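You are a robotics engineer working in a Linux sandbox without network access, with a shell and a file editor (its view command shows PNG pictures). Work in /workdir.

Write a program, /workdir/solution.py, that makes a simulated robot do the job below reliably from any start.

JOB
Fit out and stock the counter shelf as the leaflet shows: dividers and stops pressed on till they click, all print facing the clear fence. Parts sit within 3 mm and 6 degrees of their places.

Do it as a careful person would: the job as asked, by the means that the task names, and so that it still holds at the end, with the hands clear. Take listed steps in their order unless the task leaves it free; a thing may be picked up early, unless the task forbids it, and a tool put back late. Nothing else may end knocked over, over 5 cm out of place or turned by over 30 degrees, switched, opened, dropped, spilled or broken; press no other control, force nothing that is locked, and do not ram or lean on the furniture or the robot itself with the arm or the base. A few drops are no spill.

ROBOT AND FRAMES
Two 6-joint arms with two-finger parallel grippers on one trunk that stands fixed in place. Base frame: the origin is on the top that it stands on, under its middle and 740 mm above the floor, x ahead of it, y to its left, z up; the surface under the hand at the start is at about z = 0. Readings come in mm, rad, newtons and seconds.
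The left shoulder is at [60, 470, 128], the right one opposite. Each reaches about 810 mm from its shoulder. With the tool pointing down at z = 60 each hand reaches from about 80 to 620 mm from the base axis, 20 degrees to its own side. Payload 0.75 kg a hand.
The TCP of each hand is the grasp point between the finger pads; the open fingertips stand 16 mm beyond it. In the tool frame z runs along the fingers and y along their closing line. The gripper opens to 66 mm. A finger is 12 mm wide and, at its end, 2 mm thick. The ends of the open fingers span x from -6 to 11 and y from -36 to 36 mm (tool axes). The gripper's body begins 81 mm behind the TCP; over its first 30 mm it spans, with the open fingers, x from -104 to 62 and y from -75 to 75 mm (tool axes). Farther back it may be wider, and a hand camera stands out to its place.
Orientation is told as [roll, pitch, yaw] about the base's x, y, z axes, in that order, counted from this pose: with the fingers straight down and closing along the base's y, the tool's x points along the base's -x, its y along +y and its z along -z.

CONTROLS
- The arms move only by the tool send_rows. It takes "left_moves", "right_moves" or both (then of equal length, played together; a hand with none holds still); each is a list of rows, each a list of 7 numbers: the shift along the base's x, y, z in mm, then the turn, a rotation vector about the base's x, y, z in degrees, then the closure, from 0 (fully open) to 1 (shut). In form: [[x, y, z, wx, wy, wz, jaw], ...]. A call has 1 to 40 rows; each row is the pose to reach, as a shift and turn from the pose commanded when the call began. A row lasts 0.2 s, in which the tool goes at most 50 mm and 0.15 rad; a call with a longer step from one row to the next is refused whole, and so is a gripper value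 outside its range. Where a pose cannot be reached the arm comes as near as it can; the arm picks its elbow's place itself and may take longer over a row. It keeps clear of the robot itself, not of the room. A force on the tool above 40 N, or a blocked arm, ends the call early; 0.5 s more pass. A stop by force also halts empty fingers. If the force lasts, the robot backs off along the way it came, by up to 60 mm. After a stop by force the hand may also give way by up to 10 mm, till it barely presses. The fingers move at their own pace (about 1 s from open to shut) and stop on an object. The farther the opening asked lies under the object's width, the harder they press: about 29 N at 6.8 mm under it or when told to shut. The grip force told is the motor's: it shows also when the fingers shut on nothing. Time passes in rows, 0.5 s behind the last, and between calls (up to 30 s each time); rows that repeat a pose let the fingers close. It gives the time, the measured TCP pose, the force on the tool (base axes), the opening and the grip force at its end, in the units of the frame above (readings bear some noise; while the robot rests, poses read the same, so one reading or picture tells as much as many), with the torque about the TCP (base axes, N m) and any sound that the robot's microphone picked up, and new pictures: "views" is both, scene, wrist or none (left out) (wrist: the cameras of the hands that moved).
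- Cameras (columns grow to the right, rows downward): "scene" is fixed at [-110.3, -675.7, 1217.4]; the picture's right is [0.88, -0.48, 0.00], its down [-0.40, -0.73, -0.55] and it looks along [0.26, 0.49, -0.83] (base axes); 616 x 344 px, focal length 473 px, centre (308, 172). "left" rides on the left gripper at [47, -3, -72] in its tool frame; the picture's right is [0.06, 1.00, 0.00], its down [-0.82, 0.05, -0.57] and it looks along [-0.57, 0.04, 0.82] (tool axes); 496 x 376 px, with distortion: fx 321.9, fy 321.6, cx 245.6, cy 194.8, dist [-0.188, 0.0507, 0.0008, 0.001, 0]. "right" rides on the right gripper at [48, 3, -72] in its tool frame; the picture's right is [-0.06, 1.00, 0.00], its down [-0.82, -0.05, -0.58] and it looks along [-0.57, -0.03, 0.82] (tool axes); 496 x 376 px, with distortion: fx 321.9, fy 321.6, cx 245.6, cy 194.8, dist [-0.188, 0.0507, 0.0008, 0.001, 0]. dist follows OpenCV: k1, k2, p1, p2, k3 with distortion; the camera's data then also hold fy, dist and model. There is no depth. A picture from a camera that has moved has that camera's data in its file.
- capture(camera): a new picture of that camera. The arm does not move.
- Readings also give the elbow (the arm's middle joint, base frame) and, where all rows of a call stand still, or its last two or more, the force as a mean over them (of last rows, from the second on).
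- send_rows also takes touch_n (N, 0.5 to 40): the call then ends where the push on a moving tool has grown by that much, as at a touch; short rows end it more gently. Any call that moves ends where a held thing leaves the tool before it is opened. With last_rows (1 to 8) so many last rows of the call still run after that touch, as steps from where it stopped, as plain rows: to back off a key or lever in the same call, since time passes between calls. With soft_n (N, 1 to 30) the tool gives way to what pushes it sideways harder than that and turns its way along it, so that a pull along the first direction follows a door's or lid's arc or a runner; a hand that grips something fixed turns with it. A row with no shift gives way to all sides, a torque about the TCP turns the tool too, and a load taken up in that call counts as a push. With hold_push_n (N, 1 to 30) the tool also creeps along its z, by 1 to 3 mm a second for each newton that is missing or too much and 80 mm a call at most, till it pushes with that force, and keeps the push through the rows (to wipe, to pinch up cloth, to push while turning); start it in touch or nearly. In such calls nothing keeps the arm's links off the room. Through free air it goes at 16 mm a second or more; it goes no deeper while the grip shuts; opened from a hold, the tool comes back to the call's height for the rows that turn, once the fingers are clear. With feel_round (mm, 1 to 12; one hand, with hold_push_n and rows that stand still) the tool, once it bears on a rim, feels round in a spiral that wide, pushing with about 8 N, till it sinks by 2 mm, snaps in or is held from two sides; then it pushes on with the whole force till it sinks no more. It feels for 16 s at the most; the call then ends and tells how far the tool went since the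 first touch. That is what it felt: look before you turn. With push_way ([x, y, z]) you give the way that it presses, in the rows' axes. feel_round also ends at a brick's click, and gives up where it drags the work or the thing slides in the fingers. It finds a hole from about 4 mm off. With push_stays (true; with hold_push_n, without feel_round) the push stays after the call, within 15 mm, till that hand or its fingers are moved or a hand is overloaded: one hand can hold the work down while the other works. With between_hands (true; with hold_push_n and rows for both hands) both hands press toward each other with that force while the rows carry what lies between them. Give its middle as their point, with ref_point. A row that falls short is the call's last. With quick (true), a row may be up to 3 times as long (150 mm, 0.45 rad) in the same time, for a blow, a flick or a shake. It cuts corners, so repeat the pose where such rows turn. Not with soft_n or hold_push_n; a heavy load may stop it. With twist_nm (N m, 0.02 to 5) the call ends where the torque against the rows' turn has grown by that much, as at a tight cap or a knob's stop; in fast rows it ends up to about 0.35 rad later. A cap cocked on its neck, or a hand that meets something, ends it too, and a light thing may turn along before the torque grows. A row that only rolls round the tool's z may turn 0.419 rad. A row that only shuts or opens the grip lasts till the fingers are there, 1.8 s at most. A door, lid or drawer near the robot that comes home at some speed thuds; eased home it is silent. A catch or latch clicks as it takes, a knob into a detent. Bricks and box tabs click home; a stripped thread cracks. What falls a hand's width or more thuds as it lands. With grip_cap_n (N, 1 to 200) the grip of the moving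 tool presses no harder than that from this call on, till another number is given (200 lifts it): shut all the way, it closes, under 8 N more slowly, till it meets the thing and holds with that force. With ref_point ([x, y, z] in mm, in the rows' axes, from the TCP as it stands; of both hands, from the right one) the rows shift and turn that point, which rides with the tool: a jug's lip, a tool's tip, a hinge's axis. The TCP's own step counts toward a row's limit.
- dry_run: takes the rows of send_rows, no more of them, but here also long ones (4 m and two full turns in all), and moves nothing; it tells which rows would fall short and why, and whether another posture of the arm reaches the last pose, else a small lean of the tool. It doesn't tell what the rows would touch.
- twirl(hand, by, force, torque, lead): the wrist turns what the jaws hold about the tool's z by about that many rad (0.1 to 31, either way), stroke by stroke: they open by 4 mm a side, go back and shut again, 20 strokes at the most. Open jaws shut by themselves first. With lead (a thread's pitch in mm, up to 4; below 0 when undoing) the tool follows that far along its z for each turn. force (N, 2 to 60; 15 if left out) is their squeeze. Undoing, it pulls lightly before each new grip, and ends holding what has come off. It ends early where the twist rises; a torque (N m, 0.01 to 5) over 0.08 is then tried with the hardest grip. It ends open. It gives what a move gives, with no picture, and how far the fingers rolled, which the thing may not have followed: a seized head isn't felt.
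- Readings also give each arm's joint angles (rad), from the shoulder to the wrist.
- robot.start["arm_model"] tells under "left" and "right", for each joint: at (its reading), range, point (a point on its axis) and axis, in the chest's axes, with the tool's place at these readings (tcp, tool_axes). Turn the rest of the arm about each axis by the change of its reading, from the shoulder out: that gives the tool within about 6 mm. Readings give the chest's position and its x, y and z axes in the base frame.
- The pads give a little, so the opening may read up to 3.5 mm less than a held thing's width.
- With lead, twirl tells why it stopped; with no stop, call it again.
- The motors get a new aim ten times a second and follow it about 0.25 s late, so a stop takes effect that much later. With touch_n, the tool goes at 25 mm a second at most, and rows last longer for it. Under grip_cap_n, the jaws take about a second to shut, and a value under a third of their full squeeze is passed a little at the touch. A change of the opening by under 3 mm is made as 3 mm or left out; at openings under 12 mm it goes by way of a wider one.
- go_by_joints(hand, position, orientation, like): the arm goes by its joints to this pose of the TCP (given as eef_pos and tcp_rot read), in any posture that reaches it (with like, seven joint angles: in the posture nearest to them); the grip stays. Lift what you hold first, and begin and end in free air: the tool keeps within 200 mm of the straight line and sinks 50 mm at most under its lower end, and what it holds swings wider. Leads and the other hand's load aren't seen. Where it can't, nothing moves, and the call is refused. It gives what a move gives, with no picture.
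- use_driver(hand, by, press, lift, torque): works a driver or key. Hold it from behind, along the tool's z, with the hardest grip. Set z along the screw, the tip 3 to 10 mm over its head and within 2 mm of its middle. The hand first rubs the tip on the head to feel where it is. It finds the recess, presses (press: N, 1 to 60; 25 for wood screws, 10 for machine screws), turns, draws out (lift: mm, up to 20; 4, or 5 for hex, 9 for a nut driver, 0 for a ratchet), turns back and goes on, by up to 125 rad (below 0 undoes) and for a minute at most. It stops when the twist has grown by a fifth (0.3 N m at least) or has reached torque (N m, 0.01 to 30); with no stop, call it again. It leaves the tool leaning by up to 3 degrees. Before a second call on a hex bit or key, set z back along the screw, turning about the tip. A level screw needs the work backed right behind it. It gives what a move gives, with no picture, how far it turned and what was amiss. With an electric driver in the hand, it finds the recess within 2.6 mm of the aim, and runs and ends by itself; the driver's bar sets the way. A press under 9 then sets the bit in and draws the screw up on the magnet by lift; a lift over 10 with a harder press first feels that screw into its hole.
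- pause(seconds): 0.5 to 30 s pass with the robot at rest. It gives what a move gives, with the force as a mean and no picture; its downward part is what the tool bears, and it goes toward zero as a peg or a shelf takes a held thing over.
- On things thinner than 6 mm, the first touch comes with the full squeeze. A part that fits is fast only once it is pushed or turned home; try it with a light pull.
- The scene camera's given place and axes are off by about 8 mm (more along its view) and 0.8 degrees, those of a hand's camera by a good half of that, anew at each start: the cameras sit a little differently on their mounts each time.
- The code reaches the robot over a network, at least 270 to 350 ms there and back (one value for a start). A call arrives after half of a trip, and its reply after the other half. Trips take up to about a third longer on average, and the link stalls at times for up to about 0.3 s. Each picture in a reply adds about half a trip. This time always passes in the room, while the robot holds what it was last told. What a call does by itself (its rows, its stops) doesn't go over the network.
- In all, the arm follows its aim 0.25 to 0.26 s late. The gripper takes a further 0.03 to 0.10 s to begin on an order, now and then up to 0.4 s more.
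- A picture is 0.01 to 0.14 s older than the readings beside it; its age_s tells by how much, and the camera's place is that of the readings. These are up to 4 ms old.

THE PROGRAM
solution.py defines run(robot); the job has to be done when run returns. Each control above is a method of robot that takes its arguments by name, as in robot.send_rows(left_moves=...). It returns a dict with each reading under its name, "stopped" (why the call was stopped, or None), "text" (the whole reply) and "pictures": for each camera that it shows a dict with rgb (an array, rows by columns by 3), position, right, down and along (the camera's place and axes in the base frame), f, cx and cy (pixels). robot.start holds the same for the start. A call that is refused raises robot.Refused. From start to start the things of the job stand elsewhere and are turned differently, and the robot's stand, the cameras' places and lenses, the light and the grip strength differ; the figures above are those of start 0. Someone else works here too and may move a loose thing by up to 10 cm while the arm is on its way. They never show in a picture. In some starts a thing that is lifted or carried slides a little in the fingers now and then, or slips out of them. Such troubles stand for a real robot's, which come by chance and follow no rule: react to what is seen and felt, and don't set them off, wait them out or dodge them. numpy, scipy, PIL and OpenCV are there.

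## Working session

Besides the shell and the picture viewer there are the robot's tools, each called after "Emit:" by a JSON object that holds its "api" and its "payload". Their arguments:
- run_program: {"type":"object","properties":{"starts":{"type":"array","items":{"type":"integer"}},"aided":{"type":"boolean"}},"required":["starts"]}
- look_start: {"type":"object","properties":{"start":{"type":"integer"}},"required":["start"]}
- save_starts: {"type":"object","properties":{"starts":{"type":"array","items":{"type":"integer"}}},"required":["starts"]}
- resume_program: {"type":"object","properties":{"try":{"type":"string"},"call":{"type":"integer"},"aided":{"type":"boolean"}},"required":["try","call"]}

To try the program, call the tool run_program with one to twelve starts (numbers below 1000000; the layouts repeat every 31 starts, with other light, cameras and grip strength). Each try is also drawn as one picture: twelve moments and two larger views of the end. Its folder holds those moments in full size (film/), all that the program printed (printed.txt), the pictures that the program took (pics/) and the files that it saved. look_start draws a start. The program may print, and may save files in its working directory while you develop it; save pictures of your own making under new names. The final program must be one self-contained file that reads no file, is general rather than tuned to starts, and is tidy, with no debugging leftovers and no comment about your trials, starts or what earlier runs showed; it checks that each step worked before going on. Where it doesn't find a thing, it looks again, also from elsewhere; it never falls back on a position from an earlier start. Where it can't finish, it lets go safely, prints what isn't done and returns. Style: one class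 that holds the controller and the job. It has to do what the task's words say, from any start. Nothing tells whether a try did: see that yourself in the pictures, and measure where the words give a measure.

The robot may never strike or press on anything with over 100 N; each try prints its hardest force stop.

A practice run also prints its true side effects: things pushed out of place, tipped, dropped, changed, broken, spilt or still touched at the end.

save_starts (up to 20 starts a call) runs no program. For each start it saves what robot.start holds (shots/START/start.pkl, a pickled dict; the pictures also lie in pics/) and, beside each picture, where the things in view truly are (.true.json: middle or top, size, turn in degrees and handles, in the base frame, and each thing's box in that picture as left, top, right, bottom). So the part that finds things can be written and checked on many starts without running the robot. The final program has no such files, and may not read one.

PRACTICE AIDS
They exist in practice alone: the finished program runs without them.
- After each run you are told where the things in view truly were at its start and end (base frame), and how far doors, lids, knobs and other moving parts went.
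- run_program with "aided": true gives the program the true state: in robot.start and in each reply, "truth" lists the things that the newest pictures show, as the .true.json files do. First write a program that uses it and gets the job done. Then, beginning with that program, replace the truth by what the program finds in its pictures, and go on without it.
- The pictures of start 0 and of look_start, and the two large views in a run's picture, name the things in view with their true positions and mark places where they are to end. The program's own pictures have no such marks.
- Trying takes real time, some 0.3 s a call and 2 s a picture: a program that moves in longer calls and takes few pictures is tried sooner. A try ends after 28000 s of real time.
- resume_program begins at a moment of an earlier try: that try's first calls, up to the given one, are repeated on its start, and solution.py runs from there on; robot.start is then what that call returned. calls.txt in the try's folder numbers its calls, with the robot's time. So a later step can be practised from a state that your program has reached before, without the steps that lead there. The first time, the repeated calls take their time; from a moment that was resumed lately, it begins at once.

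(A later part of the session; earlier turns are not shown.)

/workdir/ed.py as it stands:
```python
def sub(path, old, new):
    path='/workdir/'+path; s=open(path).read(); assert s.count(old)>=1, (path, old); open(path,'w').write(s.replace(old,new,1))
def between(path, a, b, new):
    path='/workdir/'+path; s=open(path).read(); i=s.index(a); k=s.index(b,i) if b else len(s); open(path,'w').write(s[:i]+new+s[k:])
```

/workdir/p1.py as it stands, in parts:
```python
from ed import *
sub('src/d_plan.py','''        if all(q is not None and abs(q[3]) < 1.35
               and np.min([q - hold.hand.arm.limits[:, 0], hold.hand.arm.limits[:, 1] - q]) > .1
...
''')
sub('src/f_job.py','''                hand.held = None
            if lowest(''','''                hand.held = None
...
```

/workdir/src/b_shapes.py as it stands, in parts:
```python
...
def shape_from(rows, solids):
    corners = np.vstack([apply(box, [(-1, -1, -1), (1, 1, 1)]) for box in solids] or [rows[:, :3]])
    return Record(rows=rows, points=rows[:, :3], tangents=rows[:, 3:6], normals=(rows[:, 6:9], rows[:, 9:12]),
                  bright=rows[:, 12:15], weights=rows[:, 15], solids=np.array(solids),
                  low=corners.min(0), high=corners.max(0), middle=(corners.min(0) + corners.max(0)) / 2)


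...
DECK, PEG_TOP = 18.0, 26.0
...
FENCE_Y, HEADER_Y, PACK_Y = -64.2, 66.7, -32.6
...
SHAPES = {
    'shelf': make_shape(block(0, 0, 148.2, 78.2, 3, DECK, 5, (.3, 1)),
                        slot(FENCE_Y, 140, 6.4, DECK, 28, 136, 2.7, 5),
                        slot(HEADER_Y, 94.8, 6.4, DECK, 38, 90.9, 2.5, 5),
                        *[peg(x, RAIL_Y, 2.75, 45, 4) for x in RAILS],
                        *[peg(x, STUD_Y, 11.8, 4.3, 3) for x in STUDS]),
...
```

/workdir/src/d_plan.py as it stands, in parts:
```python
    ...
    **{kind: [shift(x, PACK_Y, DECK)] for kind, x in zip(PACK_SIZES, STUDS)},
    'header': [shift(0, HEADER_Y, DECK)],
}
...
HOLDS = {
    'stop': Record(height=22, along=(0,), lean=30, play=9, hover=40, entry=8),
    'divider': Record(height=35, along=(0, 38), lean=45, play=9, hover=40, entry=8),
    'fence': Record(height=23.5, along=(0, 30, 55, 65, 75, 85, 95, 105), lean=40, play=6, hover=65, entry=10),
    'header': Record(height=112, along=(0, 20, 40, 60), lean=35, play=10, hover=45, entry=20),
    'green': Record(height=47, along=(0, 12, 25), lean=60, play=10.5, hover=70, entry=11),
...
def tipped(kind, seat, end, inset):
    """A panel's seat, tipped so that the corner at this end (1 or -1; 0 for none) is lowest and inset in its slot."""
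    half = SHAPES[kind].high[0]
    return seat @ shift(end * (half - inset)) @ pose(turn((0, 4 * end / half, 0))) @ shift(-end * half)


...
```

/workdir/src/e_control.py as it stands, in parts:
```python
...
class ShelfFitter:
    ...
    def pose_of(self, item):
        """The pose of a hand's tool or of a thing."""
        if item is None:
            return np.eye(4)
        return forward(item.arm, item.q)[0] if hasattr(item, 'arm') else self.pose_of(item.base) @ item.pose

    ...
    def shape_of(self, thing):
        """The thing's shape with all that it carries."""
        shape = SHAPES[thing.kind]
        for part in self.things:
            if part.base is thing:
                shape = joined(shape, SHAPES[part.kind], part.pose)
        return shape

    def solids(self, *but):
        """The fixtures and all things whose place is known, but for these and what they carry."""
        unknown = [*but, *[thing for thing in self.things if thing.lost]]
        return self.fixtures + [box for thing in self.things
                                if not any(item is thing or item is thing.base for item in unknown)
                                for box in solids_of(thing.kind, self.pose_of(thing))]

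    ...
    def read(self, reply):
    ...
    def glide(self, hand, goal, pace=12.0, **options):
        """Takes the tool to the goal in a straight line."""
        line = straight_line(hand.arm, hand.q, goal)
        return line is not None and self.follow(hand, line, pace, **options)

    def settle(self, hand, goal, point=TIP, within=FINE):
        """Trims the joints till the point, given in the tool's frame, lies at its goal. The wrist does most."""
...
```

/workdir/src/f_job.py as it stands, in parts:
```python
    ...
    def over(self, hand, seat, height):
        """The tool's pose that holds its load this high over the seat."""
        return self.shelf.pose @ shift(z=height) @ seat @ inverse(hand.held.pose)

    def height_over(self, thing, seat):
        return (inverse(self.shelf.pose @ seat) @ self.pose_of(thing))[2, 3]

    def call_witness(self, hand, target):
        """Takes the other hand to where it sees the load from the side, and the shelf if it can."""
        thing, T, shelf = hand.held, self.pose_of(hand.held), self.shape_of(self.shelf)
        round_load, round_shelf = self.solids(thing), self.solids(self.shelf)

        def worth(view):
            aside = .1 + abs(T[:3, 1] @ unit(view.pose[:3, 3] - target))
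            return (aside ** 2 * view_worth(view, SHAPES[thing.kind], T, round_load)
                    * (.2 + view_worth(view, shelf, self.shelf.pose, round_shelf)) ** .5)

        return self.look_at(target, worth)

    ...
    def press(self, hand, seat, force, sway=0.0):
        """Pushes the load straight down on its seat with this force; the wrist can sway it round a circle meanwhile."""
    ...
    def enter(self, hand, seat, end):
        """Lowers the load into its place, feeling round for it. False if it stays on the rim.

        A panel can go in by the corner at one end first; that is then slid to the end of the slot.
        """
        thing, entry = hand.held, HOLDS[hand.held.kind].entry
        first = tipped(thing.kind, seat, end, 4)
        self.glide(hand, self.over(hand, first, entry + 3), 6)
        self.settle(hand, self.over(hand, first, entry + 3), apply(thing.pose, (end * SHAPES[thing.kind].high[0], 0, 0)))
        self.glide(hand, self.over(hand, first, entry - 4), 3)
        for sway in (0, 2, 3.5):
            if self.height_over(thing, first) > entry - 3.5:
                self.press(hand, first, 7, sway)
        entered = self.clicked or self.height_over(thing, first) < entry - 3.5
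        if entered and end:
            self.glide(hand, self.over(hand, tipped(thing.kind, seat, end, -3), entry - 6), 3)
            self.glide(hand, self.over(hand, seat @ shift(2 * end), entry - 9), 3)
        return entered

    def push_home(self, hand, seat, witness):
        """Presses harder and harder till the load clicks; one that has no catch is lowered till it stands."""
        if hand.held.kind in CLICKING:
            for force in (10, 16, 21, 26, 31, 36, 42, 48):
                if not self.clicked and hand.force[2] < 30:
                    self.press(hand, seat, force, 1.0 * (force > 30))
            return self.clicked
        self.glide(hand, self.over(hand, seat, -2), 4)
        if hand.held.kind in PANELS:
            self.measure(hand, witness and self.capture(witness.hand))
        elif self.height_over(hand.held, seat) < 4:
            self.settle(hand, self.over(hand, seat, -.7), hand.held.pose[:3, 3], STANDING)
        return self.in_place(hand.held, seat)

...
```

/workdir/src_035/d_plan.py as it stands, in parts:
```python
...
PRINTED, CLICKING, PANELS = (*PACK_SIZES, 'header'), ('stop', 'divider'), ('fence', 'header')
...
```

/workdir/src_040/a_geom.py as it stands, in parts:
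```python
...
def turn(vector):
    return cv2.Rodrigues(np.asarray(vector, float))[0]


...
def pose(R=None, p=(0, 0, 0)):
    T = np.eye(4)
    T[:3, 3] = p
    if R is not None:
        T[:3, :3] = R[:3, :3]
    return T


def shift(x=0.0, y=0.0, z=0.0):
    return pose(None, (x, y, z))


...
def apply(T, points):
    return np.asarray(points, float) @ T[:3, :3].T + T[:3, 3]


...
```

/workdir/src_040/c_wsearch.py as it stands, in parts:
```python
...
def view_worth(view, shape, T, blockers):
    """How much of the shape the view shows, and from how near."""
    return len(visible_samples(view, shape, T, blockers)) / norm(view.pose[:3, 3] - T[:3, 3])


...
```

```bash
cd /workdir && cat src/c_vision.py; cat q3.py
```

```text
# ---------------------------------------------------------------- pictures

def make_view(picture):
    axes = np.array([picture['right'], picture['down'], picture['along']]).T
    rgb = np.ascontiguousarray(picture['rgb'])
    return Record(rgb=rgb, pose=pose(Rotation.from_matrix(axes).as_matrix(), picture['position']),
                  focal=np.array([picture['f'], picture.get('fy', picture['f'])]),
                  centre=np.array([picture['cx'], picture['cy']]),
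                  lens=np.array(picture.get('dist', np.zeros(5)), float),
                  covered=np.zeros(rgb.shape[:2], bool), others=[], slopes=None, tints=None)


def project(view, points):
    """Pixels of points in the base frame, and their depths."""
    P = (points - view.pose[:3, 3]) @ view.pose[:3, :3]
    depth = np.maximum(P[..., 2], 1.0)
    x, y = P[..., 0] / depth, P[..., 1] / depth
    r = np.minimum(x * x + y * y, 1.8)
    k1, k2, p1, p2, k3 = view.lens
    gain = 1 + r * (k1 + r * (k2 + r * k3))
    bent = np.stack([x * gain + 2 * p1 * x * y + p2 * (r + 2 * x * x),
                     y * gain + p1 * (r + 2 * y * y) + 2 * p2 * x * y], -1)
    return bent * view.focal + view.centre, P[..., 2]


def in_sight(view, points):
    """Which points fall on a part of the picture that the hand's own fingers leave free."""
    pixels, depth = project(view, points)
    height, width = view.covered.shape
    u, v = np.clip(pixels[..., 0], 0, width - 1).astype(int), np.clip(pixels[..., 1], 0, height - 1).astype(int)
    return (depth > 20) & (u > 2) & (u < width - 4) & (v > 2) & (v < height - 4) & ~view.covered[v, u]


def sample(image, pixels):
    grid = pixels.astype(np.float32).reshape(-1, pixels.shape[-2], 2)
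    return cv2.remap(image, grid, None, cv2.INTER_LINEAR).reshape(pixels.shape[:-1] + image.shape[2:])


def finger_cover(view, tool, opening):
    """The pixels that the hand's own fingers fill."""
    wedge = np.zeros(view.covered.shape, np.uint8)
    for side in (1, -1):
        def corners(z, side=side):
            x0, x1, inner, outer = finger_section(z, opening)
            return [(x0, side * (inner + .045 * (TIP[2] - z)), z), (x1 - 1, side * (outer - 1), z),
                    (x1, side * inner, z), (x0, side * outer, z)]
        for z in np.arange(TIP[2], -50, -8):
            pixels, depth = project(view, apply(tool, corners(z) + corners(z - 8)))
            if (depth > 8).all():
                cv2.fillConvexPoly(wedge, cv2.convexHull(np.round(pixels).astype(np.int32)), 1)
    dark = (cv2.blur(view.rgb, (3, 3)).max(2) < 55).astype(np.uint8)
    dark = cv2.morphologyEx(dark, cv2.MORPH_OPEN, np.ones((15, 15), np.uint8))
    dark[:int(view.centre[1])] = 0
    wedge |= dark & cv2.dilate(wedge, np.ones((61, 61), np.uint8))
    return cv2.dilate(wedge, cv2.getStructuringElement(cv2.MORPH_ELLIPSE, (9, 9))) > 0


def slopes(view):
    """Colour gradients along the columns and rows, relative to the brightness round about."""
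    if view.slopes is None:
        image = cv2.GaussianBlur(view.rgb.astype(np.float32), (0, 0), .5)
        level = 32 * (cv2.GaussianBlur(image.mean(2), (0, 0), 8)[..., None] + 25)
        view.slopes = cv2.Scharr(image, -1, 1, 0) / level, cv2.Scharr(image, -1, 0, 1) / level
    return view.slopes


def visible_samples(view, shape, T, blockers):
    eye, points = apply(inverse(T), view.pose[:3, 3]), apply(T, shape.points)
    way = eye - shape.points
    way /= np.linalg.norm(way, axis=1)[:, None]
    facing = np.maximum(*[(way * n).sum(1) for n in shape.normals]) > .01
    index = np.flatnonzero(facing & (np.abs((way * shape.tangents).sum(1)) < .985) & in_sight(view, points))
    index = index[~hidden(eye, shape.points[index], shape.solids, -.3)]
    return index[~hidden(view.pose[:3, 3], points[index], [*blockers, *view.others], 1.0)]


def find_edges(view, shape, T, index, reach):
    """For each edge sample: its normal in the picture, and the places and strengths of edges along that."""
    points = apply(T, shape.points[index])
    pixels = project(view, points)[0]
    along = project(view, points + .3 * shape.tangents[index] @ T[:3, :3].T)[0] - pixels
    along /= np.linalg.norm(along, axis=1)[:, None] + 1e-9
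    across = np.c_[-along[:, 1], along[:, 0]]
    bright = ((project(view, points + .01 * shape.bright[index] @ T[:3, :3].T)[0] - pixels) * across).sum(1)
    offsets = np.arange(-reach - 1, reach + 1.01, .5)
    line = pixels[:, None] + offsets[None, :, None] * across[:, None]
    du, dv = [sum(sample(slope, line + s * along[:, None]) for s in (-1.5, 0, 1.5)) / 3 for slope in slopes(view)]
    rise = du * across[:, 0, None, None] + dv * across[:, 1, None, None]
    skew = du * along[:, 0, None, None] + dv * along[:, 1, None, None]
    size = np.sqrt((rise ** 2).mean(2))
    middle = size[:, 1:-1]
    strength = np.maximum(middle - 1.5 * np.sqrt((skew ** 2).mean(2))[:, 1:-1], 0)
    strength *= (middle > size[:, :-2]) & (middle >= size[:, 2:])
    strength *= np.where(rise.sum(2)[:, 1:-1] * bright[:, None] < -1e-9, .03, 1)
    strength *= sample(view.covered.astype(np.float32), line)[:, 1:-1] < .5
    best, rows = np.argsort(-strength, axis=1)[:, :4], np.arange(len(index))[:, None]
    before, peak, after = size[rows, best], size[rows, best + 1], size[rows, best + 2]
    fine = np.clip(.5 * (before - after) / np.minimum(before - 2 * peak + after, -1e-9), -.5, .5)
    strength = strength[rows, best]
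    strength = strength ** 2 / (strength ** 2 + .012 ** 2) * (strength / (strength[:, :1] + 1e-9)) ** .4
    return across, (pixels * across).sum(1)[:, None] + offsets[best + 1] + .5 * fine, strength


def edge_terms(view, shape, T, edges, frame, width):
    """Normal equations for a move of the shape, in the given frame, onto the edges; and the weight found and sought."""
    index, across, places, strength = edges
    points, axes, weights = apply(T, shape.points[index]), frame[:3, :3], shape.weights[index]
    here = (project(view, points + np.vstack([NOWHERE, .05 * axes.T])[:, None])[0] * across).sum(2)
    slope = (here[1:] - here[0]).T / .05
    J = np.c_[slope, np.cross((points - frame[:3, 3]) @ axes, slope)]
    gaps = places - here[0][:, None]
    likely = strength * np.exp(-.5 * (gaps / width) ** 2)
    mass = likely.sum(1)
    weighted = J.T * (.3 * weights * mass / (mass + .15) / width ** 2)
    found = weights @ (strength * np.exp(-.5 * (gaps / .8) ** 2)).max(1)
    return weighted @ J, weighted @ ((likely * gaps).sum(1) / (mass + 1e-9)), found, weights.sum()


def edges_of(view, shape, T, reach, blockers):
    index = visible_samples(view, shape, T, blockers)
    return (index, *find_edges(view, shape, T, index, reach)) if len(index) > 3 else None


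def widths(reach):
    return np.geomspace(.6 * reach, max(.25 * reach, .5), 4)


def twist_in(frame, T, guess):
    """The move, in the given frame, that leads from the guess to T."""
    change = inverse(frame) @ T @ inverse(guess) @ frame
    return np.r_[change[:3, 3], cv2.Rodrigues(change[:3, :3])[0][:, 0]]


def twisted(frame, twist, T):
    return frame @ from_twist(twist) @ inverse(frame) @ T


def fit_shape(views, shape, guess, frame, spread, reaches=(8, 4, 2), blockers=(), start=None):
    """Lays the shape's edges on those in the views.

    spread tells how far the pose may lie from the guess, as shifts and turns in the given frame.
    The result holds the pose, the share of the visible edges that were found and their count.
    """
    T, prior = guess if start is None else start, np.diag(1 / np.array(spread, float) ** 2)
    result = Record(pose=T, score=0.0, count=0, information=prior)
    for reach in reaches:
        seen = [(view, edges) for view in views if (edges := edges_of(view, shape, T, reach, blockers))]
        if not seen:
            return result
        for width in widths(reach):
            H, g, found, sought = map(sum, zip(*[edge_terms(view, shape, T, edges, frame, width) for view, edges in seen]))
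            T = twisted(frame, np.linalg.solve(H + prior, g - prior @ twist_in(frame, T, guess)), T)
        result = Record(pose=rigid(T), score=found / sought, count=sum(len(edges[0]) for _, edges in seen),
                        information=H + prior)
    return result


def fit_together(own, witness, bodies, frame, spread):
    """Refines the bodies (shape, pose, guess, spread, blockers) and the witness's pose, which has this spread."""
    movers = [*bodies, witness]
    prior = np.diag(1 / np.r_[np.ravel([body.spread for body in bodies]), spread] ** 2)
    blocks = np.eye(len(prior)).reshape(len(movers), 6, -1)
    for reach in (3, 2):
        seen = [(view, body, block - (view is witness) * blocks[-1], edges)
                for body, block in zip(bodies, blocks) for view in (own, witness)
                if (edges := edges_of(view, body.shape, body.pose, reach, body.blockers))]
        for width in widths(reach):
            H, g = prior.copy(), -prior @ np.ravel([twist_in(frame, mover.pose, mover.guess) for mover in movers])
            for view, body, block, edges in seen:
                terms = edge_terms(view, body.shape, body.pose, edges, frame, width)
                H, g = H + block.T @ terms[0] @ block, g + block.T @ terms[1]
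            for mover, twist in zip(movers, np.linalg.solve(H, g).reshape(-1, 6)):
                mover.pose = rigid(twisted(frame, twist, mover.pose))


def best_fit(views, shape, guess, frame, spread, tries, reaches=(8, 4, 2), blockers=()):
    """The best of several fits that begin at poses scattered round the guess."""
    draws = np.random.default_rng(0).normal(size=(tries, 6)) * spread * .7
    draws[0] = 0
    fits = [fit_shape(views, shape, guess, frame, spread, reaches, blockers, twisted(frame, d, guess)) for d in draws]
    most = max(fit.count for fit in fits) + 1
    return max(fits, key=lambda fit: fit.score * min(1, 1.25 * fit.count / most)
               - norm(twist_in(frame, fit.pose, guess) / spread) ** 2 / (most + 40))
import re,glob,sys
from off import *
np.set_printoptions(precision=1,suppress=True,formatter={'float':lambda x:f'{x:5.1f}'})
V=r'\[([^\]]*)\]'
for d in sorted(sum([glob.glob(f'runs/{a}*') for a in sys.argv[2:]],[])):
    kind=None; out=[]
    for l in open(d+'/say.txt'):
        if m:=re.match(r'== (\w+)',l): kind=m[1]
        if kind!=sys.argv[1]: continue
        f=lambda s:np.array(s.split(),float)
        if m:=re.search(r'panel '+V+r'.*true '+V,l): e=f(m[1])-f(m[2]); out.append(f'P({e[0]:.0f},{e[1]:.0f},{e[2]:.0f})')
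        if m:=re.search(r'measure view(\d+) '+V+' '+V+' true '+V,l): e=f(m[2])-f(m[4]); out.append(f'v{m[1]}({e[0]:.1f},{e[1]:.1f},{e[2]:.0f})')
        if m:=re.search(r'(enter|push_home)\(.*-> (\w)',l): out.append(m[1][0]+m[2])
    print(d[5:],' '.join(out)[:230])
```

```bash
cd /workdir && cat > e.py <<'E'
exec(open('ed.py').read())
sub('src/d_plan.py',"'header': [shift(0, HEADER_Y, DECK)],","'header': [shift(0, HEADER_Y + .4, DECK)],")
sub('src/d_plan.py',"pose(turn((0, 4 * end / half, 0)))","pose(turn((0, 5 * end / half, 0)))")
sub('src/f_job.py','''        thing, T, shelf = hand.held, self.pose_of(hand.held), self.shape_of(self.shelf)
        round_load, round_shelf = self.solids(thing), self.solids(self.shelf)
''','''        thing, T, shelf = hand.held, self.pose_of(hand.held), self.shape_of(self.shelf)
        round_load, round_shelf, load = self.solids(thing), self.solids(self.shelf), SHAPES[thing.kind]
        lower_part = shape_from(load.rows[load.points[:, 2] < 92], load.solids)
''')
sub('src/f_job.py',"view_worth(view, SHAPES[thing.kind], T, round_load)","view_worth(view, lower_part, T, round_load)")
between('src/f_job.py',"        first = tipped(thing.kind, seat, end, 4)","    def push_home",'''        first, inside = tipped(thing.kind, seat, end, 4), entry - 3.5 - 4 * abs(end)
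        self.glide(hand, self.over(hand, first, entry + 3), 6)
        self.settle(hand, self.over(hand, first, entry + 3), apply(thing.pose, (end * SHAPES[thing.kind].high[0], 0, 0)))
        self.glide(hand, self.over(hand, first, inside - .5), 3)
        for sway in (0, 2, 3.5):
            if self.height_over(thing, first) > inside:
                self.press(hand, first, 7, sway)
        entered = self.clicked or self.height_over(thing, first) < inside
        if entered and end:
            self.glide(hand, self.over(hand, tipped(thing.kind, seat, end, -3), inside), 3)
            self.glide(hand, self.over(hand, seat @ shift(2 * end), entry - 9), 3)
        return entered

''')
sub('src/f_job.py','''        self.glide(hand, self.over(hand, seat, -2), 4)
        if hand.held.kind in PANELS:''','''        for height in (*range(HOLDS[hand.held.kind].entry - 10, 3, -6), -2):
            if self.height_over(hand.held, seat) < height + 10:
                self.glide(hand, self.over(hand, seat, height), 4)
        if hand.held.kind in PANELS:''')
E
python3 e.py; ./mk.sh None None; cat src/c_wsearch.py | sed -n 1,205p
```

```text
2447 lines


# ---------------------------------------------------------------- colours and plans
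# A tint is (red over green, blue over green, lightness), each as a logarithm and relative to the table.

COLOURS = {
    'shelf': ((-.25, .065, -2.2), (.0, .25, .15)),
    'holder': ((.09, -.42, -.9), (.3, -.07, .2)),
    'stop': ((.32, -2.5, -1.4), (1.0, -.2, .3)),
    'green': ((-1.5, -1.3, -1.1), (-.25, -.2, .3)),
    'blue': ((-.9, .28, -1.5), (-.05, 1.2, .3)),
    'red': ((.42, -.06, -1.6), (2.2, .45, .3)),
    'band': ((-.15, -3.0, -1.4), (.15, -.7, .2)),
    'table': ((-.03, -.035, -.5), (.03, .02, .25)),
    'paper': ((-.02, .0, .06), (.08, .09, .9)),
}
WORK_AREA = (-70, -720), (720, 620)


def log_tints(rgb):
    red, green, blue = np.moveaxis(np.log(rgb.astype(np.float32) + 8), -1, 0)
    return np.stack([red - green, blue - green, (red + green + blue) / 3], -1)


def table_tint(views):
    """The commonest tint of the table's top in these views."""
    cells = plan_cells((100, -500), (500, 500), 0, 15).reshape(-1, 3)
    tints = np.vstack([log_tints(sample(cv2.blur(view.rgb, (5, 5)), project(view, cells)[0]))[in_sight(view, cells)]
                       for view in views])
    tint = np.median(tints, 0)
    for width in (2, 1, 1):
        tint = np.median(tints[(np.abs(tints - tint) < width * np.array([.025, .025, .3])).all(1)], 0)
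    return tint


def tints(view):
    if view.tints is None:
        view.tints = log_tints(cv2.GaussianBlur(view.rgb.astype(np.float32), (0, 0), .9)) - view.hand.table
    return view.tints


def coloured(view, colour):
    low, high = COLOURS[colour]
    return ((tints(view) > low) & (tints(view) < high)).all(2).astype(np.float32)


def bright_lines(view):
    """How far each pixel stands out as part of a thin, pale line."""
    light = cv2.GaussianBlur(log_tints(view.rgb)[..., 2], (0, 0), .7)
    ridge = cv2.morphologyEx(light, cv2.MORPH_TOPHAT, cv2.getStructuringElement(cv2.MORPH_ELLIPSE, (9, 9)))
    pale = (np.abs(tints(view)[..., :2] - (0, .03)) < .06).all(2) & (tints(view)[..., 2] > -.1)
    return cv2.dilate(np.clip(ridge / .12, 0, 1) * pale, np.ones((2, 2))).astype(np.float32)


def plan_cells(low, high, z, size):
    x, y = np.meshgrid(np.arange(low[0], high[0], size), np.arange(low[1], high[1], size))
    return np.stack([x, y, np.full_like(x, z)], -1).astype(float)


def plan_of(views, images, cells):
    """The mean of the images over a level grid of cells, and by how much the views see each cell."""
    total, seen = np.zeros((2, *cells.shape[:2]), np.float32)
    for view, image in zip(views, images):
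        distance = np.linalg.norm(cells - view.pose[:3, 3], axis=2)
        weight = in_sight(view, cells) * np.minimum(1, (450 / distance) ** 4)
        total += weight * sample(image, project(view, cells)[0])
        seen += weight
    return total / (seen + 1e-6), seen


def best_places(plan, cells, template, angles, count):
    """The poses, with their scores, at which a template of rectangles (x0, y0, x1, y1, weight) fits best."""
    size = cells[0, 1, 0] - cells[0, 0, 0]
    reach = int(1.42 * np.abs(np.array(template)[:, :4]).max() / size) + 1
    x, y = np.meshgrid(*[np.arange(-reach, reach + 1) * size] * 2)
    scores, apart = [], np.maximum(1.9 * np.array(template[0][2:4]), 14)
    for angle in np.radians(angles):
        u, v = x * np.cos(angle) + y * np.sin(angle), y * np.cos(angle) - x * np.sin(angle)
        kernel = np.zeros_like(u)
        for x0, y0, x1, y1, weight in template:
            inside = (np.clip(np.minimum(u - x0, x1 - u) / size + .5, 0, 1)
                      * np.clip(np.minimum(v - y0, y1 - v) / size + .5, 0, 1))
            kernel += weight * inside / inside.sum()
        scores.append(cv2.filter2D(plan, -1, kernel, borderType=cv2.BORDER_CONSTANT))
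    best, which, places = np.max(scores, 0), np.argmax(scores, 0), []
    for _ in range(count):
        k = np.unravel_index(best.argmax(), best.shape)
        places.append((float(best[k]), on_table(*cells[k][:2], angles[which[k]])))
        best[(np.abs(apply(inverse(places[-1][1]), cells)[..., :2]) < apart).all(2)] = -1
    return places


def outlined(a, b, rim):
    """A template for a rectangle with half sides a and b that stands out from a rim round it."""
    share = a * b / ((a + rim) * (b + rim) - a * b)
    return [(-a, -b, a, b, 1 + share), (-a - rim, -b - rim, a + rim, b + rim, -1 - share)]


def search_plan(colour, height, cell, template, step, least, poses):
    return Record(colour=colour, height=height, cell=cell, template=template, angles=np.arange(0, 180, step),
                  least=least, poses=poses)


EITHER_WAY = [np.eye(4), about('z', 180)]
SEARCHES = {
    'shelf': search_plan('shelf', DECK, 6, outlined(148, 78, 25), 5, .08, EITHER_WAY),
    'holder': search_plan('holder', 12, 4, outlined(145, 37, 15), 3, .25, EITHER_WAY),
    'divider': search_plan(None, 55, 2, [(-46, -1.5, 46, 1.5, 1.5), (-62, -7, 62, 7, -1.5)], 2, .2, [np.eye(4)]),
    'stop': search_plan('stop', 8, 3, outlined(17, 20, 8), 15, .3,
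                        [about('z', degrees) @ lying('stop') for degrees in range(0, 360, 30)]),
    **{kind: search_plan(kind, c, 3, outlined(a / 2, b / 2, 10), 6, .25,
                         [about('z', degrees) for degrees in (0, 90, 45, -45)])
       for kind, (a, b, c) in PACK_SIZES.items()},
}
RESTING = (8, 8, 1.5, .01, .01, .15)


def likely_places(kind, views, count):
    """Poses on the table where the views' colours suggest a thing of this kind."""
    spec = SEARCHES[kind]
    cells = plan_cells(*WORK_AREA, spec.height, spec.cell)
    plan, seen = plan_of(views, [coloured(v, spec.colour) if spec.colour else bright_lines(v) for v in views], cells)
    places = best_places(plan * (seen > .03), cells, spec.template, spec.angles, count)
    return [(score, place) for score, place in places if score > spec.least]


def view_worth(view, shape, T, blockers):
    """How much of the shape the view shows, and from how near."""
    return len(visible_samples(view, shape, T, blockers)) / norm(view.pose[:3, 3] - T[:3, 3])


def apart(view, others):
    """How far the view lies from the nearest of the others, up to a distance that makes it a new one."""
    return min([norm(view.pose[:3, 3] - other.pose[:3, 3]) for other in others if other] + [200])


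def best_views(views, shape, T, blockers, count):
    worth = [view_worth(view, shape, T, blockers) for view in views]
    return [views[k] for k in np.argsort(worth)[::-1][:count] if worth[k] > .3 * max(worth)]


def search(kind, shape, views, count, blockers):
    """Fits of the things of this kind on the table, the best first."""
    fits = []
    for likeness, place in likely_places(kind, views, count):
        poses = [place @ T for T in SEARCHES[kind].poses]
        near = best_views(views, shape, poses[0], blockers, 4)
        fit = max((fit_shape(near, shape, T, place, RESTING, (7, 4, 2), blockers) for T in poses),
                  key=lambda fit: fit.score)
        fit.likeness = likeness
        if all(norm(fit.pose[:3, 3] - other.pose[:3, 3]) > 15 for other in fits):
            fits.append(fit)
    return sorted(fits, key=lambda fit: -fit.score * fit.likeness)


def face_points(view, kind, T, side, blockers):
    """The points that the view shows of a thing's front (side -1) or back (side 1), where print may lie."""
    a, b, top = SHAPES[kind].high
    low, high = (top - 42, top - 14) if kind == 'header' else (12, top - 12)
    points = apply(T, np.random.default_rng(0).uniform((11 - a, 0, low), (a - 11, 0, high), (60, 3)) + (0, side * b, 0))
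    way = view.pose[:3, 3] - points.mean(0)
    facing = side * T[:3, 1] @ way > .2 * norm(way) and norm(way) < 650
    return points[facing & in_sight(view, points) & ~hidden(view.pose[:3, 3], points, blockers + view.others, 2.0)]


def print_evidence(views, kind, T, blockers):
    """Above zero if the print lies on the front at this pose, below if on the back; near zero if unseen."""
    evidence = 0.0
    for side in (-1, 1):
        found = [tint for view in views if len(points := face_points(view, kind, T, side, blockers))
                 for tint in sample(tints(view), project(view, points)[0])]
        if len(found) > 15:
            printed = (np.abs(np.array(found)[:, :2] - (0, .02)).max(1) > .12).mean()
            evidence += -side * (printed - .5) * min(len(found), 120) / 60
    return evidence


def upright_evidence(views, kind, T, blockers):
    """Above zero if a pack is the right way up at this pose: both its faces bear their boldest mark low down."""
    a, b, top = SHAPES[kind].high
    evidence = [0.0]
    for view in views:
        eye = view.pose[:3, 3]
        side = np.sign((eye - T[:3, 3]) @ T[:3, 1])
        points = apply(T, list(itertools.product([3 - a, *np.linspace(-9, 9, 13), a - 3], [side * b],
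                                                 np.add.outer([.3 * top, .7 * top], np.linspace(-5, 5, 8)).ravel())))
        if (in_sight(view, points) & ~hidden(eye, points, blockers + view.others)).all():
            light = sample(tints(view), project(view, points)[0])[:, 2].reshape(-1, 2, 8).mean(2)
            low, high = np.abs(light[1:-1].mean(0) - light[[0, -1]].mean(0))
            evidence.append(low - high)
    return max(evidence, key=abs)


def find_leaflets(views):
    """Solids for the leaflets, which lean back from the edge where the table's colour ends."""
    cells = plan_cells((330, -700), (720, 900), 0, 5)
    paper, table = [plan_of(views, [coloured(v, colour) for v in views], cells)[0] for colour in ('paper', 'table')]
    template = [(-210, 5, 210, 70, 1.3), (-210, -35, 210, -5, -.7), (-240, 0, -212, 30, -.1), (212, 0, 240, 30, -.1)]
    places = best_places(paper * (1 - table) - .5 * table, cells, template, np.arange(-120, -59, 2), 2)
    return [solid(place @ about('x', -28), (-218, -3, 0), (218, 90, 303)) for score, place in places if score > .45]


def bare_table(views, cells):
    """How surely each cell shows the bare table."""
    return plan_of(views, [coloured(view, 'table') for view in views], cells)[0]
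```

Emit:
{"api": "run_program", "payload": {"starts": [51,82,90,93,94,95,96,97], "aided": true}}

```text
start 51: the program ran to its end; ended at 1348 s after 722 calls; force stops 0; side effects: none; picture: runs/046_start51/film.png
truly, at the start (base frame, mm): counter shelf middle [232.0, -112.0, 19.0], turned -14.0 degrees; front fence middle [456.0, -316.0, 25.0], turned -96.0 degrees; header board middle [503.0, -321.0, 76.0], turned -96.0 degrees; dish bar pack middle [159.0, -307.0, 34.0], turned 134.0 degrees; freshener pack middle [218.0, -413.0, 45.0], turned -153.0 degrees; rose soap pack middle [318.0, -284.0, 38.0], turned 147.0 degrees; lane divider middle [420.0, 98.0, 28.0], turned -119.0 degrees; lane divider middle [178.0, 155.0, 28.0], turned -84.0 degrees; lane divider middle [316.0, 200.0, 28.0], turned -77.0 degrees; lane divider middle [324.0, 251.0, 28.0], turned -81.0 degrees; back stop middle [217.0, 99.0, 6.0], turned -140.0 degrees; back stop middle [442.0, 214.0, 6.0], turned 134.0 degrees; back stop middle [327.0, 89.0, 6.0], turned -5.0 degrees; panel holder middle [480.0, -318.0, 13.0], turned -96.0 degrees; figure three tile middle [395.0, 393.0, 35.0], turned -90.0 degrees; counter shelf leaflet middle [622.0, 104.0, 133.0], turned -85.0 degrees
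truly, at the end (base frame, mm): counter shelf middle [275.0, -108.0, 19.0], turned -13.0 degrees; front fence middle [261.0, -170.0, 35.0], turned -13.0 degrees; header board middle [290.0, -43.0, 86.0], turned -13.0 degrees; dish bar pack middle [190.0, -121.0, 52.0], turned -13.0 degrees; freshener pack middle [278.0, -141.0, 63.0], turned -13.0 degrees; rose soap pack middle [354.0, -158.0, 56.0], turned -14.0 degrees; lane divider middle [318.0, -118.0, 46.0], turned 167.0 degrees; lane divider middle [146.0, -77.0, 46.0], turned -13.0 degrees; lane divider middle [251.0, -102.0, 46.0], turned -13.0 degrees; lane divider middle [404.0, -138.0, 46.0], turned -14.0 degrees; back stop middle [361.0, -127.0, 39.0], turned -13.0 degrees; rupee tile middle [325.0, 513.0, 35.0], turned -90.0 degrees; figure five tile middle [325.0, 465.0, 35.0], turned -90.0 degrees; figure seven tile middle [395.0, 537.0, 35.0], turned -90.0 degrees; figure nine tile middle [395.0, 489.0, 35.0], turned -90.0 degrees; figure one tile middle [395.0, 441.0, 35.0], turned -90.0 degrees
The shelf is fitted out and stocked.

start 82: the program ran to its end; ended at 1353 s after 743 calls; force stops 1, the hardest at 40 N; side effects: none; picture: runs/046_start82/film.png
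truly, at the start (base frame, mm): counter shelf middle [232.0, -112.0, 19.0], turned -14.0 degrees; front fence middle [456.0, -316.0, 25.0], turned -96.0 degrees; header board middle [503.0, -321.0, 76.0], turned -96.0 degrees; dish bar pack middle [159.0, -307.0, 34.0], turned 134.0 degrees; freshener pack middle [218.0, -413.0, 45.0], turned -153.0 degrees; rose soap pack middle [318.0, -284.0, 38.0], turned 147.0 degrees; lane divider middle [420.0, 98.0, 28.0], turned -119.0 degrees; lane divider middle [178.0, 155.0, 28.0], turned -84.0 degrees; lane divider middle [316.0, 200.0, 28.0], turned -77.0 degrees; lane divider middle [324.0, 251.0, 28.0], turned -81.0 degrees; back stop middle [217.0, 99.0, 6.0], turned -140.0 degrees; back stop middle [442.0, 214.0, 6.0], turned 134.0 degrees; back stop middle [327.0, 89.0, 6.0], turned -5.0 degrees; counter shelf leaflet middle [622.0, 104.0, 133.0], turned -85.0 degrees; panel holder middle [480.0, -318.0, 13.0], turned -96.0 degrees; figure three tile middle [395.0, 393.0, 35.0], turned -90.0 degrees
truly, at the end (base frame, mm): counter shelf middle [273.0, -107.0, 19.0], turned -14.0 degrees; front fence middle [257.0, -169.0, 35.0], turned -14.0 degrees; header board middle [288.0, -43.0, 86.0], turned -14.0 degrees; dish bar pack middle [188.0, -118.0, 52.0], turned -14.0 degrees; freshener pack middle [274.0, -141.0, 63.0], turned -14.0 degrees; rose soap pack middle [350.0, -160.0, 56.0], turned -14.0 degrees; lane divider middle [315.0, -118.0, 46.0], turned 166.0 degrees; lane divider middle [144.0, -74.0, 46.0], turned -14.0 degrees; lane divider middle [249.0, -101.0, 46.0], turned -14.0 degrees; lane divider middle [401.0, -140.0, 46.0], turned -15.0 degrees; back stop middle [197.0, -87.0, 39.0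], turned -15.0 degrees; back stop middle [282.0, -109.0, 39.0], turned -14.0 degrees; back stop middle [359.0, -128.0, 39.0], turned -15.0 degrees; rupee tile middle [325.0, 513.0, 35.0], turned -90.0 degrees; figure five tile middle [325.0, 465.0, 35.0], turned -90.0 degrees; figure seven tile middle [395.0, 537.0, 35.0], turned -90.0 degrees
The shelf is fitted out and stocked.

start 90: the program ran to its end; ended at 1359 s after 796 calls; force stops 0; side effects: none; picture: runs/046_start90/film.png
truly, at the start (base frame, mm): counter shelf middle [236.0, -50.0, 19.0], turned -12.0 degrees; front fence middle [454.0, -246.0, 25.0], turned -88.0 degrees; header board middle [502.0, -244.0, 76.0], turned -88.0 degrees; dish bar pack middle [294.0, -414.0, 34.0], turned -110.0 degrees; freshener pack middle [462.0, 31.0, 45.0], turned -51.0 degrees; rose soap pack middle [320.0, -263.0, 38.0], turned 36.0 degrees; lane divider middle [252.0, 106.0, 28.0], turned -65.0 degrees; lane divider middle [283.0, 199.0, 28.0], turned -80.0 degrees; lane divider middle [420.0, 242.0, 28.0], turned -82.0 degrees; lane divider middle [201.0, 301.0, 28.0], turned -76.0 degrees; back stop middle [453.0, 182.0, 6.0], turned 153.0 degrees; back stop middle [396.0, 312.0, 6.0], turned 102.0 degrees; back stop middle [309.0, 326.0, 6.0], turned -99.0 degrees; panel holder middle [478.0, -245.0, 13.0], turned -88.0 degrees; figure three tile middle [395.0, 443.0, 35.0], turned -90.0 degrees; figure four tile middle [325.0, 467.0, 35.0], turned -90.0 degrees
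truly, at the end (base frame, mm): counter shelf middle [279.0, -43.0, 19.0], turned -12.0 degrees; front fence middle [265.0, -106.0, 35.0], turned 167.0 degrees; header board middle [293.0, 21.0, 86.0], turned -12.0 degrees; dish bar pack middle [196.0, -58.0, 52.0], turned -12.0 degrees; freshener pack middle [282.0, -78.0, 63.0], turned -12.0 degrees; rose soap pack middle [359.0, -95.0, 56.0], turned -13.0 degrees; lane divider middle [323.0, -53.0, 46.0], turned -12.0 degrees; lane divider middle [150.0, -15.0, 46.0], turned -13.0 degrees; lane divider middle [409.0, -72.0, 46.0], turned -12.0 degrees; lane divider middle [256.0, -38.0, 46.0], turned -12.0 degrees; back stop middle [366.0, -62.0, 39.0], turned -13.0 degrees; figure five tile middle [325.0, 515.0, 35.0], turned -90.0 degrees; figure four tile middle [325.0, 467.0, 35.0], turned -90.0 degrees; rupee tile middle [325.0, 563.0, 35.0], turned -90.0 degrees; figure one tile middle [395.0, 491.0, 35.0], turned -90.0 degrees; figure nine tile middle [395.0, 539.0, 35.0], turned -90.0 degrees
The shelf is fitted out and stocked.

start 93: the program ran to its end; ended at 1370 s after 763 calls; force stops 0; side effects: none; picture: runs/046_start93/film.png
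truly, at the start (base frame, mm): counter shelf middle [260.0, -50.0, 19.0], turned -90.0 degrees; front fence middle [407.0, -239.0, 25.0], turned -90.0 degrees; header board middle [455.0, -239.0, 76.0], turned -90.0 degrees; dish bar pack middle [191.0, -293.0, 34.0], turned -169.0 degrees; freshener pack middle [212.0, -371.0, 45.0], turned 14.0 degrees; rose soap pack middle [554.0, -263.0, 38.0], turned 72.0 degrees; lane divider middle [239.0, 160.0, 28.0], turned -88.0 degrees; lane divider middle [186.0, 199.0, 28.0], turned -84.0 degrees; lane divider middle [222.0, 258.0, 28.0], turned -93.0 degrees; lane divider middle [193.0, 328.0, 28.0], turned -96.0 degrees; back stop middle [117.0, 92.0, 6.0], turned -137.0 degrees; back stop middle [328.0, 119.0, 7.0], turned 0.0 degrees; back stop middle [387.0, 283.0, 6.0], turned -18.0 degrees; counter shelf leaflet middle [597.0, 58.0, 133.0], turned -90.0 degrees; figure three tile middle [345.0, 443.0, 35.0], turned -90.0 degrees; panel holder middle [431.0, -239.0, 13.0], turned -90.0 degrees
truly, at the end (base frame, mm): counter shelf middle [260.0, -50.0, 19.0], turned -90.0 degrees; front fence middle [196.0, -50.0, 35.0], turned -90.0 degrees; header board middle [326.0, -50.0, 86.0], turned -90.0 degrees; dish bar pack middle [228.0, 28.0, 52.0], turned -90.0 degrees; freshener pack middle [228.0, -60.0, 63.0], turned -90.0 degrees; rose soap pack middle [228.0, -139.0, 56.0], turned -90.0 degrees; lane divider middle [260.0, -94.0, 46.0], turned 90.0 degrees; lane divider middle [260.0, 83.0, 46.0], turned -90.0 degrees; lane divider middle [260.0, -183.0, 46.0], turned 90.0 degrees; lane divider middle [260.0, -26.0, 46.0], turned 90.0 degrees; back stop middle [261.0, 29.0, 39.0], turned -90.0 degrees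; back stop middle [261.0, -60.0, 39.0], turned -90.0 degrees; figure nine tile middle [345.0, 539.0, 35.0], turned -90.0 degrees; figure one tile middle [345.0, 491.0, 35.0], turned -90.0 degrees; figure five tile middle [275.0, 515.0, 35.0], turned -90.0 degrees; rupee tile middle [275.0, 563.0, 35.0], turned -90.0 degrees
The shelf is fitted out and stocked.

start 94: the program ran to its end; ended at 1776 s after 1085 calls; force stops 1, the hardest at 41 N; side effects: none; picture: runs/046_start94/film.png
truly, at the start (base frame, mm): counter shelf middle [289.0, -5.0, 19.0], turned 87.0 degrees; front fence middle [460.0, -142.0, 25.0], turned -89.0 degrees; header board middle [508.0, -142.0, 76.0], turned -89.0 degrees; dish bar pack middle [43.0, -153.0, 34.0], turned 173.0 degrees; freshener pack middle [310.0, -240.0, 45.0], turned -66.0 degrees; rose soap pack middle [153.0, -308.0, 38.0], turned 97.0 degrees; lane divider middle [362.0, 202.0, 28.0], turned -106.0 degrees; lane divider middle [284.0, 254.0, 28.0], turned -93.0 degrees; lane divider middle [295.0, 305.0, 28.0], turned -94.0 degrees; lane divider middle [289.0, 360.0, 28.0], turned -104.0 degrees; back stop middle [112.0, 105.0, 6.0], turned -43.0 degrees; back stop middle [490.0, 306.0, 6.0], turned -57.0 degrees; back stop middle [195.0, 440.0, 6.0], turned -44.0 degrees; figure four tile middle [325.0, 517.0, 35.0], turned -90.0 degrees; figure five tile middle [325.0, 565.0, 35.0], turned -90.0 degrees; figure three tile middle [395.0, 493.0, 35.0], turned -90.0 degrees
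truly, at the end (base frame, mm): counter shelf middle [289.0, -5.0, 19.0], turned 87.0 degrees; front fence middle [352.0, -9.0, 35.0], turned -93.0 degrees; header board middle [223.0, -2.0, 86.0], turned 87.0 degrees; dish bar pack middle [318.0, -85.0, 52.0], turned 87.0 degrees; freshener pack middle [322.0, 2.0, 63.0], turned 87.0 degrees; rose soap pack middle [326.0, 81.0, 56.0], turned 87.0 degrees; lane divider middle [296.0, 128.0, 46.0], turned -93.0 degrees; lane divider middle [282.0, -138.0, 46.0], turned -93.0 degrees; lane divider middle [291.0, 39.0, 46.0], turned -93.0 degrees; lane divider middle [288.0, -29.0, 46.0], turned -93.0 degrees; back stop middle [293.0, 83.0, 39.0], turned 87.0 degrees; back stop middle [284.0, -83.0, 39.0], turned -92.0 degrees; back stop middle [289.0, 5.0, 39.0], turned 87.0 degrees; figure four tile middle [325.0, 517.0, 35.0], turned -90.0 degrees; figure five tile middle [325.0, 565.0, 35.0], turned -90.0 degrees; figure three tile middle [395.0, 493.0, 35.0], turned -90.0 degrees
Trouble: the right hand has not got through.
Trouble: the way to the stop is blocked.
Trouble: the left hand has not got through.
Trouble: the right hand has not got through.
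Trouble: the fence was not lifted.
The shelf is fitted out and stocked.

start 95: the program ran to its end; ended at 1490 s after 893 calls; force stops 0; side effects: none; picture: runs/046_start95/film.png
truly, at the start (base frame, mm): counter shelf middle [141.0, -244.0, 19.0], turned 126.0 degrees; front fence middle [410.0, -440.0, 25.0], turned -90.0 degrees; header board middle [458.0, -440.0, 76.0], turned -90.0 degrees; dish bar pack middle [564.0, -466.0, 34.0], turned 36.0 degrees; freshener pack middle [289.0, -472.0, 45.0], turned 51.0 degrees; rose soap pack middle [195.0, -598.0, 38.0], turned 4.0 degrees; lane divider middle [193.0, -33.0, 28.0], turned -89.0 degrees; lane divider middle [249.0, 5.0, 28.0], turned -97.0 degrees; lane divider middle [286.0, 47.0, 28.0], turned -96.0 degrees; lane divider middle [269.0, 123.0, 28.0], turned -107.0 degrees; back stop middle [334.0, -54.0, 6.0], turned -159.0 degrees; back stop middle [410.0, -229.0, 6.0], turned 75.0 degrees; back stop middle [426.0, -133.0, 6.0], turned 108.0 degrees; top bar middle [435.0, 355.0, 13.0], turned -90.0 degrees; offer sign leaflet middle [604.0, 510.0, 133.0], turned -90.0 degrees; figure one tile middle [345.0, 291.0, 35.0], turned -90.0 degrees
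truly, at the end (base frame, mm): counter shelf middle [141.0, -244.0, 19.0], turned 126.0 degrees; front fence middle [193.0, -206.0, 35.0], turned -54.0 degrees; header board middle [87.0, -282.0, 86.0], turned 126.0 degrees; dish bar pack middle [214.0, -289.0, 52.0], turned 125.0 degrees; freshener pack middle [161.0, -217.0, 63.0], turned 126.0 degrees; rose soap pack middle [116.0, -154.0, 56.0], turned 126.0 degrees; lane divider middle [115.0, -208.0, 46.0], turned -54.0 degrees; lane divider middle [63.0, -136.0, 46.0], turned -54.0 degrees; lane divider middle [219.0, -352.0, 46.0], turned 126.0 degrees; lane divider middle [155.0, -264.0, 46.0], turned -54.0 degrees; back stop middle [89.0, -172.0, 39.0], turned -54.0 degrees; panel holder middle [434.0, -440.0, 13.0], turned -90.0 degrees; offer sign leaflet middle [604.0, 510.0, 133.0], turned -90.0 degrees; top bar middle [435.0, 355.0, 13.0], turned -90.0 degrees; figure holder middle [310.0, 315.0, 8.0], turned -90.0 degrees; figure four tile middle [275.0, 267.0, 35.0], turned -90.0 degrees
The shelf is fitted out and stocked.

start 96: the program ran to its end; ended at 1367 s after 706 calls; force stops 0; side effects: none; picture: runs/046_start96/film.png
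truly, at the start (base frame, mm): counter shelf middle [215.0, -2.0, 19.0], turned 106.0 degrees; front fence middle [463.0, -202.0, 25.0], turned -91.0 degrees; header board middle [511.0, -204.0, 76.0], turned -91.0 degrees; dish bar pack middle [350.0, -260.0, 34.0], turned -67.0 degrees; freshener pack middle [232.0, -332.0, 45.0], turned 79.0 degrees; rose soap pack middle [144.0, -255.0, 38.0], turned -106.0 degrees; lane divider middle [201.0, 193.0, 28.0], turned -79.0 degrees; lane divider middle [352.0, 216.0, 28.0], turned -110.0 degrees; lane divider middle [171.0, 242.0, 28.0], turned -98.0 degrees; lane divider middle [232.0, 335.0, 28.0], turned -77.0 degrees; back stop middle [442.0, 329.0, 6.0], turned -147.0 degrees; back stop middle [420.0, 90.0, 6.0], turned 14.0 degrees; back stop middle [405.0, -67.0, 6.0], turned -159.0 degrees; panel holder middle [487.0, -203.0, 13.0], turned -91.0 degrees; counter shelf leaflet middle [648.0, 138.0, 133.0], turned -89.0 degrees; figure three tile middle [395.0, 493.0, 35.0], turned -90.0 degrees
truly, at the end (base frame, mm): counter shelf middle [215.0, -2.0, 19.0], turned 106.0 degrees; front fence middle [277.0, 15.0, 35.0], turned -74.0 degrees; header board middle [149.0, -20.0, 86.0], turned 106.0 degrees; dish bar pack middle [268.0, -68.0, 52.0], turned 106.0 degrees; freshener pack middle [244.0, 16.0, 63.0], turned 106.0 degrees; rose soap pack middle [224.0, 92.0, 56.0], turned 105.0 degrees; lane divider middle [251.0, -130.0, 46.0], turned 106.0 degrees; lane divider middle [179.0, 126.0, 46.0], turned -74.0 degrees; lane divider middle [203.0, 41.0, 46.0], turned -74.0 degrees; lane divider middle [222.0, -25.0, 46.0], turned 106.0 degrees; back stop middle [236.0, -78.0, 39.0], turned 106.0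 degrees; back stop middle [212.0, 7.0, 39.0], turned 105.0 degrees; back stop middle [190.0, 83.0, 39.0], turned -76.0 degrees; figure four tile middle [325.0, 517.0, 35.0], turned -90.0 degrees; figure five tile middle [325.0, 565.0, 35.0], turned -90.0 degrees; figure three tile middle [395.0, 493.0, 35.0], turned -90.0 degrees
The shelf is fitted out and stocked.

start 97: the program ran to its end; ended at 1263 s after 661 calls; force stops 0; side effects: none; picture: runs/046_start97/film.png
truly, at the start (base frame, mm): counter shelf middle [260.0, 0.0, 19.0], turned -90.0 degrees; front fence middle [414.0, -216.0, 25.0], turned -90.0 degrees; header board middle [462.0, -216.0, 76.0], turned -90.0 degrees; dish bar pack middle [346.0, -312.0, 34.0], turned 113.0 degrees; freshener pack middle [116.0, -179.0, 45.0], turned 161.0 degrees; rose soap pack middle [304.0, -202.0, 38.0], turned -175.0 degrees; lane divider middle [161.0, 215.0, 28.0], turned -88.0 degrees; lane divider middle [244.0, 253.0, 28.0], turned -92.0 degrees; lane divider middle [242.0, 304.0, 28.0], turned -96.0 degrees; lane divider middle [247.0, 383.0, 28.0], turned -81.0 degrees; back stop middle [470.0, 159.0, 6.0], turned 87.0 degrees; back stop middle [97.0, 264.0, 6.0], turned 84.0 degrees; back stop middle [385.0, 183.0, 6.0], turned -145.0 degrees; panel holder middle [438.0, -216.0, 13.0], turned -90.0 degrees; counter shelf leaflet middle [612.0, 118.0, 133.0], turned -91.0 degrees; figure three tile middle [345.0, 493.0, 35.0], turned -90.0 degrees
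truly, at the end (base frame, mm): counter shelf middle [260.0, 0.0, 19.0], turned -90.0 degrees; front fence middle [196.0, 0.0, 35.0], turned 90.0 degrees; header board middle [326.0, 0.0, 86.0], turned -90.0 degrees; dish bar pack middle [227.0, 78.0, 52.0], turned -89.0 degrees; freshener pack middle [227.0, -10.0, 63.0], turned -90.0 degrees; rose soap pack middle [227.0, -89.0, 56.0], turned -91.0 degrees; lane divider middle [260.0, -44.0, 46.0], turned -90.0 degrees; lane divider middle [260.0, -133.0, 46.0], turned 90.0 degrees; lane divider middle [260.0, 133.0, 46.0], turned 90.0 degrees; lane divider middle [260.0, 24.0, 46.0], turned -90.0 degrees; back stop middle [261.0, 79.0, 39.0], turned -90.0 degrees; figure one tile middle [345.0, 541.0, 35.0], turned -90.0 degrees; figure three tile middle [345.0, 493.0, 35.0], turned -90.0 degrees; figure four tile middle [275.0, 517.0, 35.0], turned -90.0 degrees; figure nine tile middle [345.0, 589.0, 35.0], turned -90.0 degrees; figure five tile middle [275.0, 565.0, 35.0], turned -90.0 degrees
The shelf is fitted out and stocked.
```

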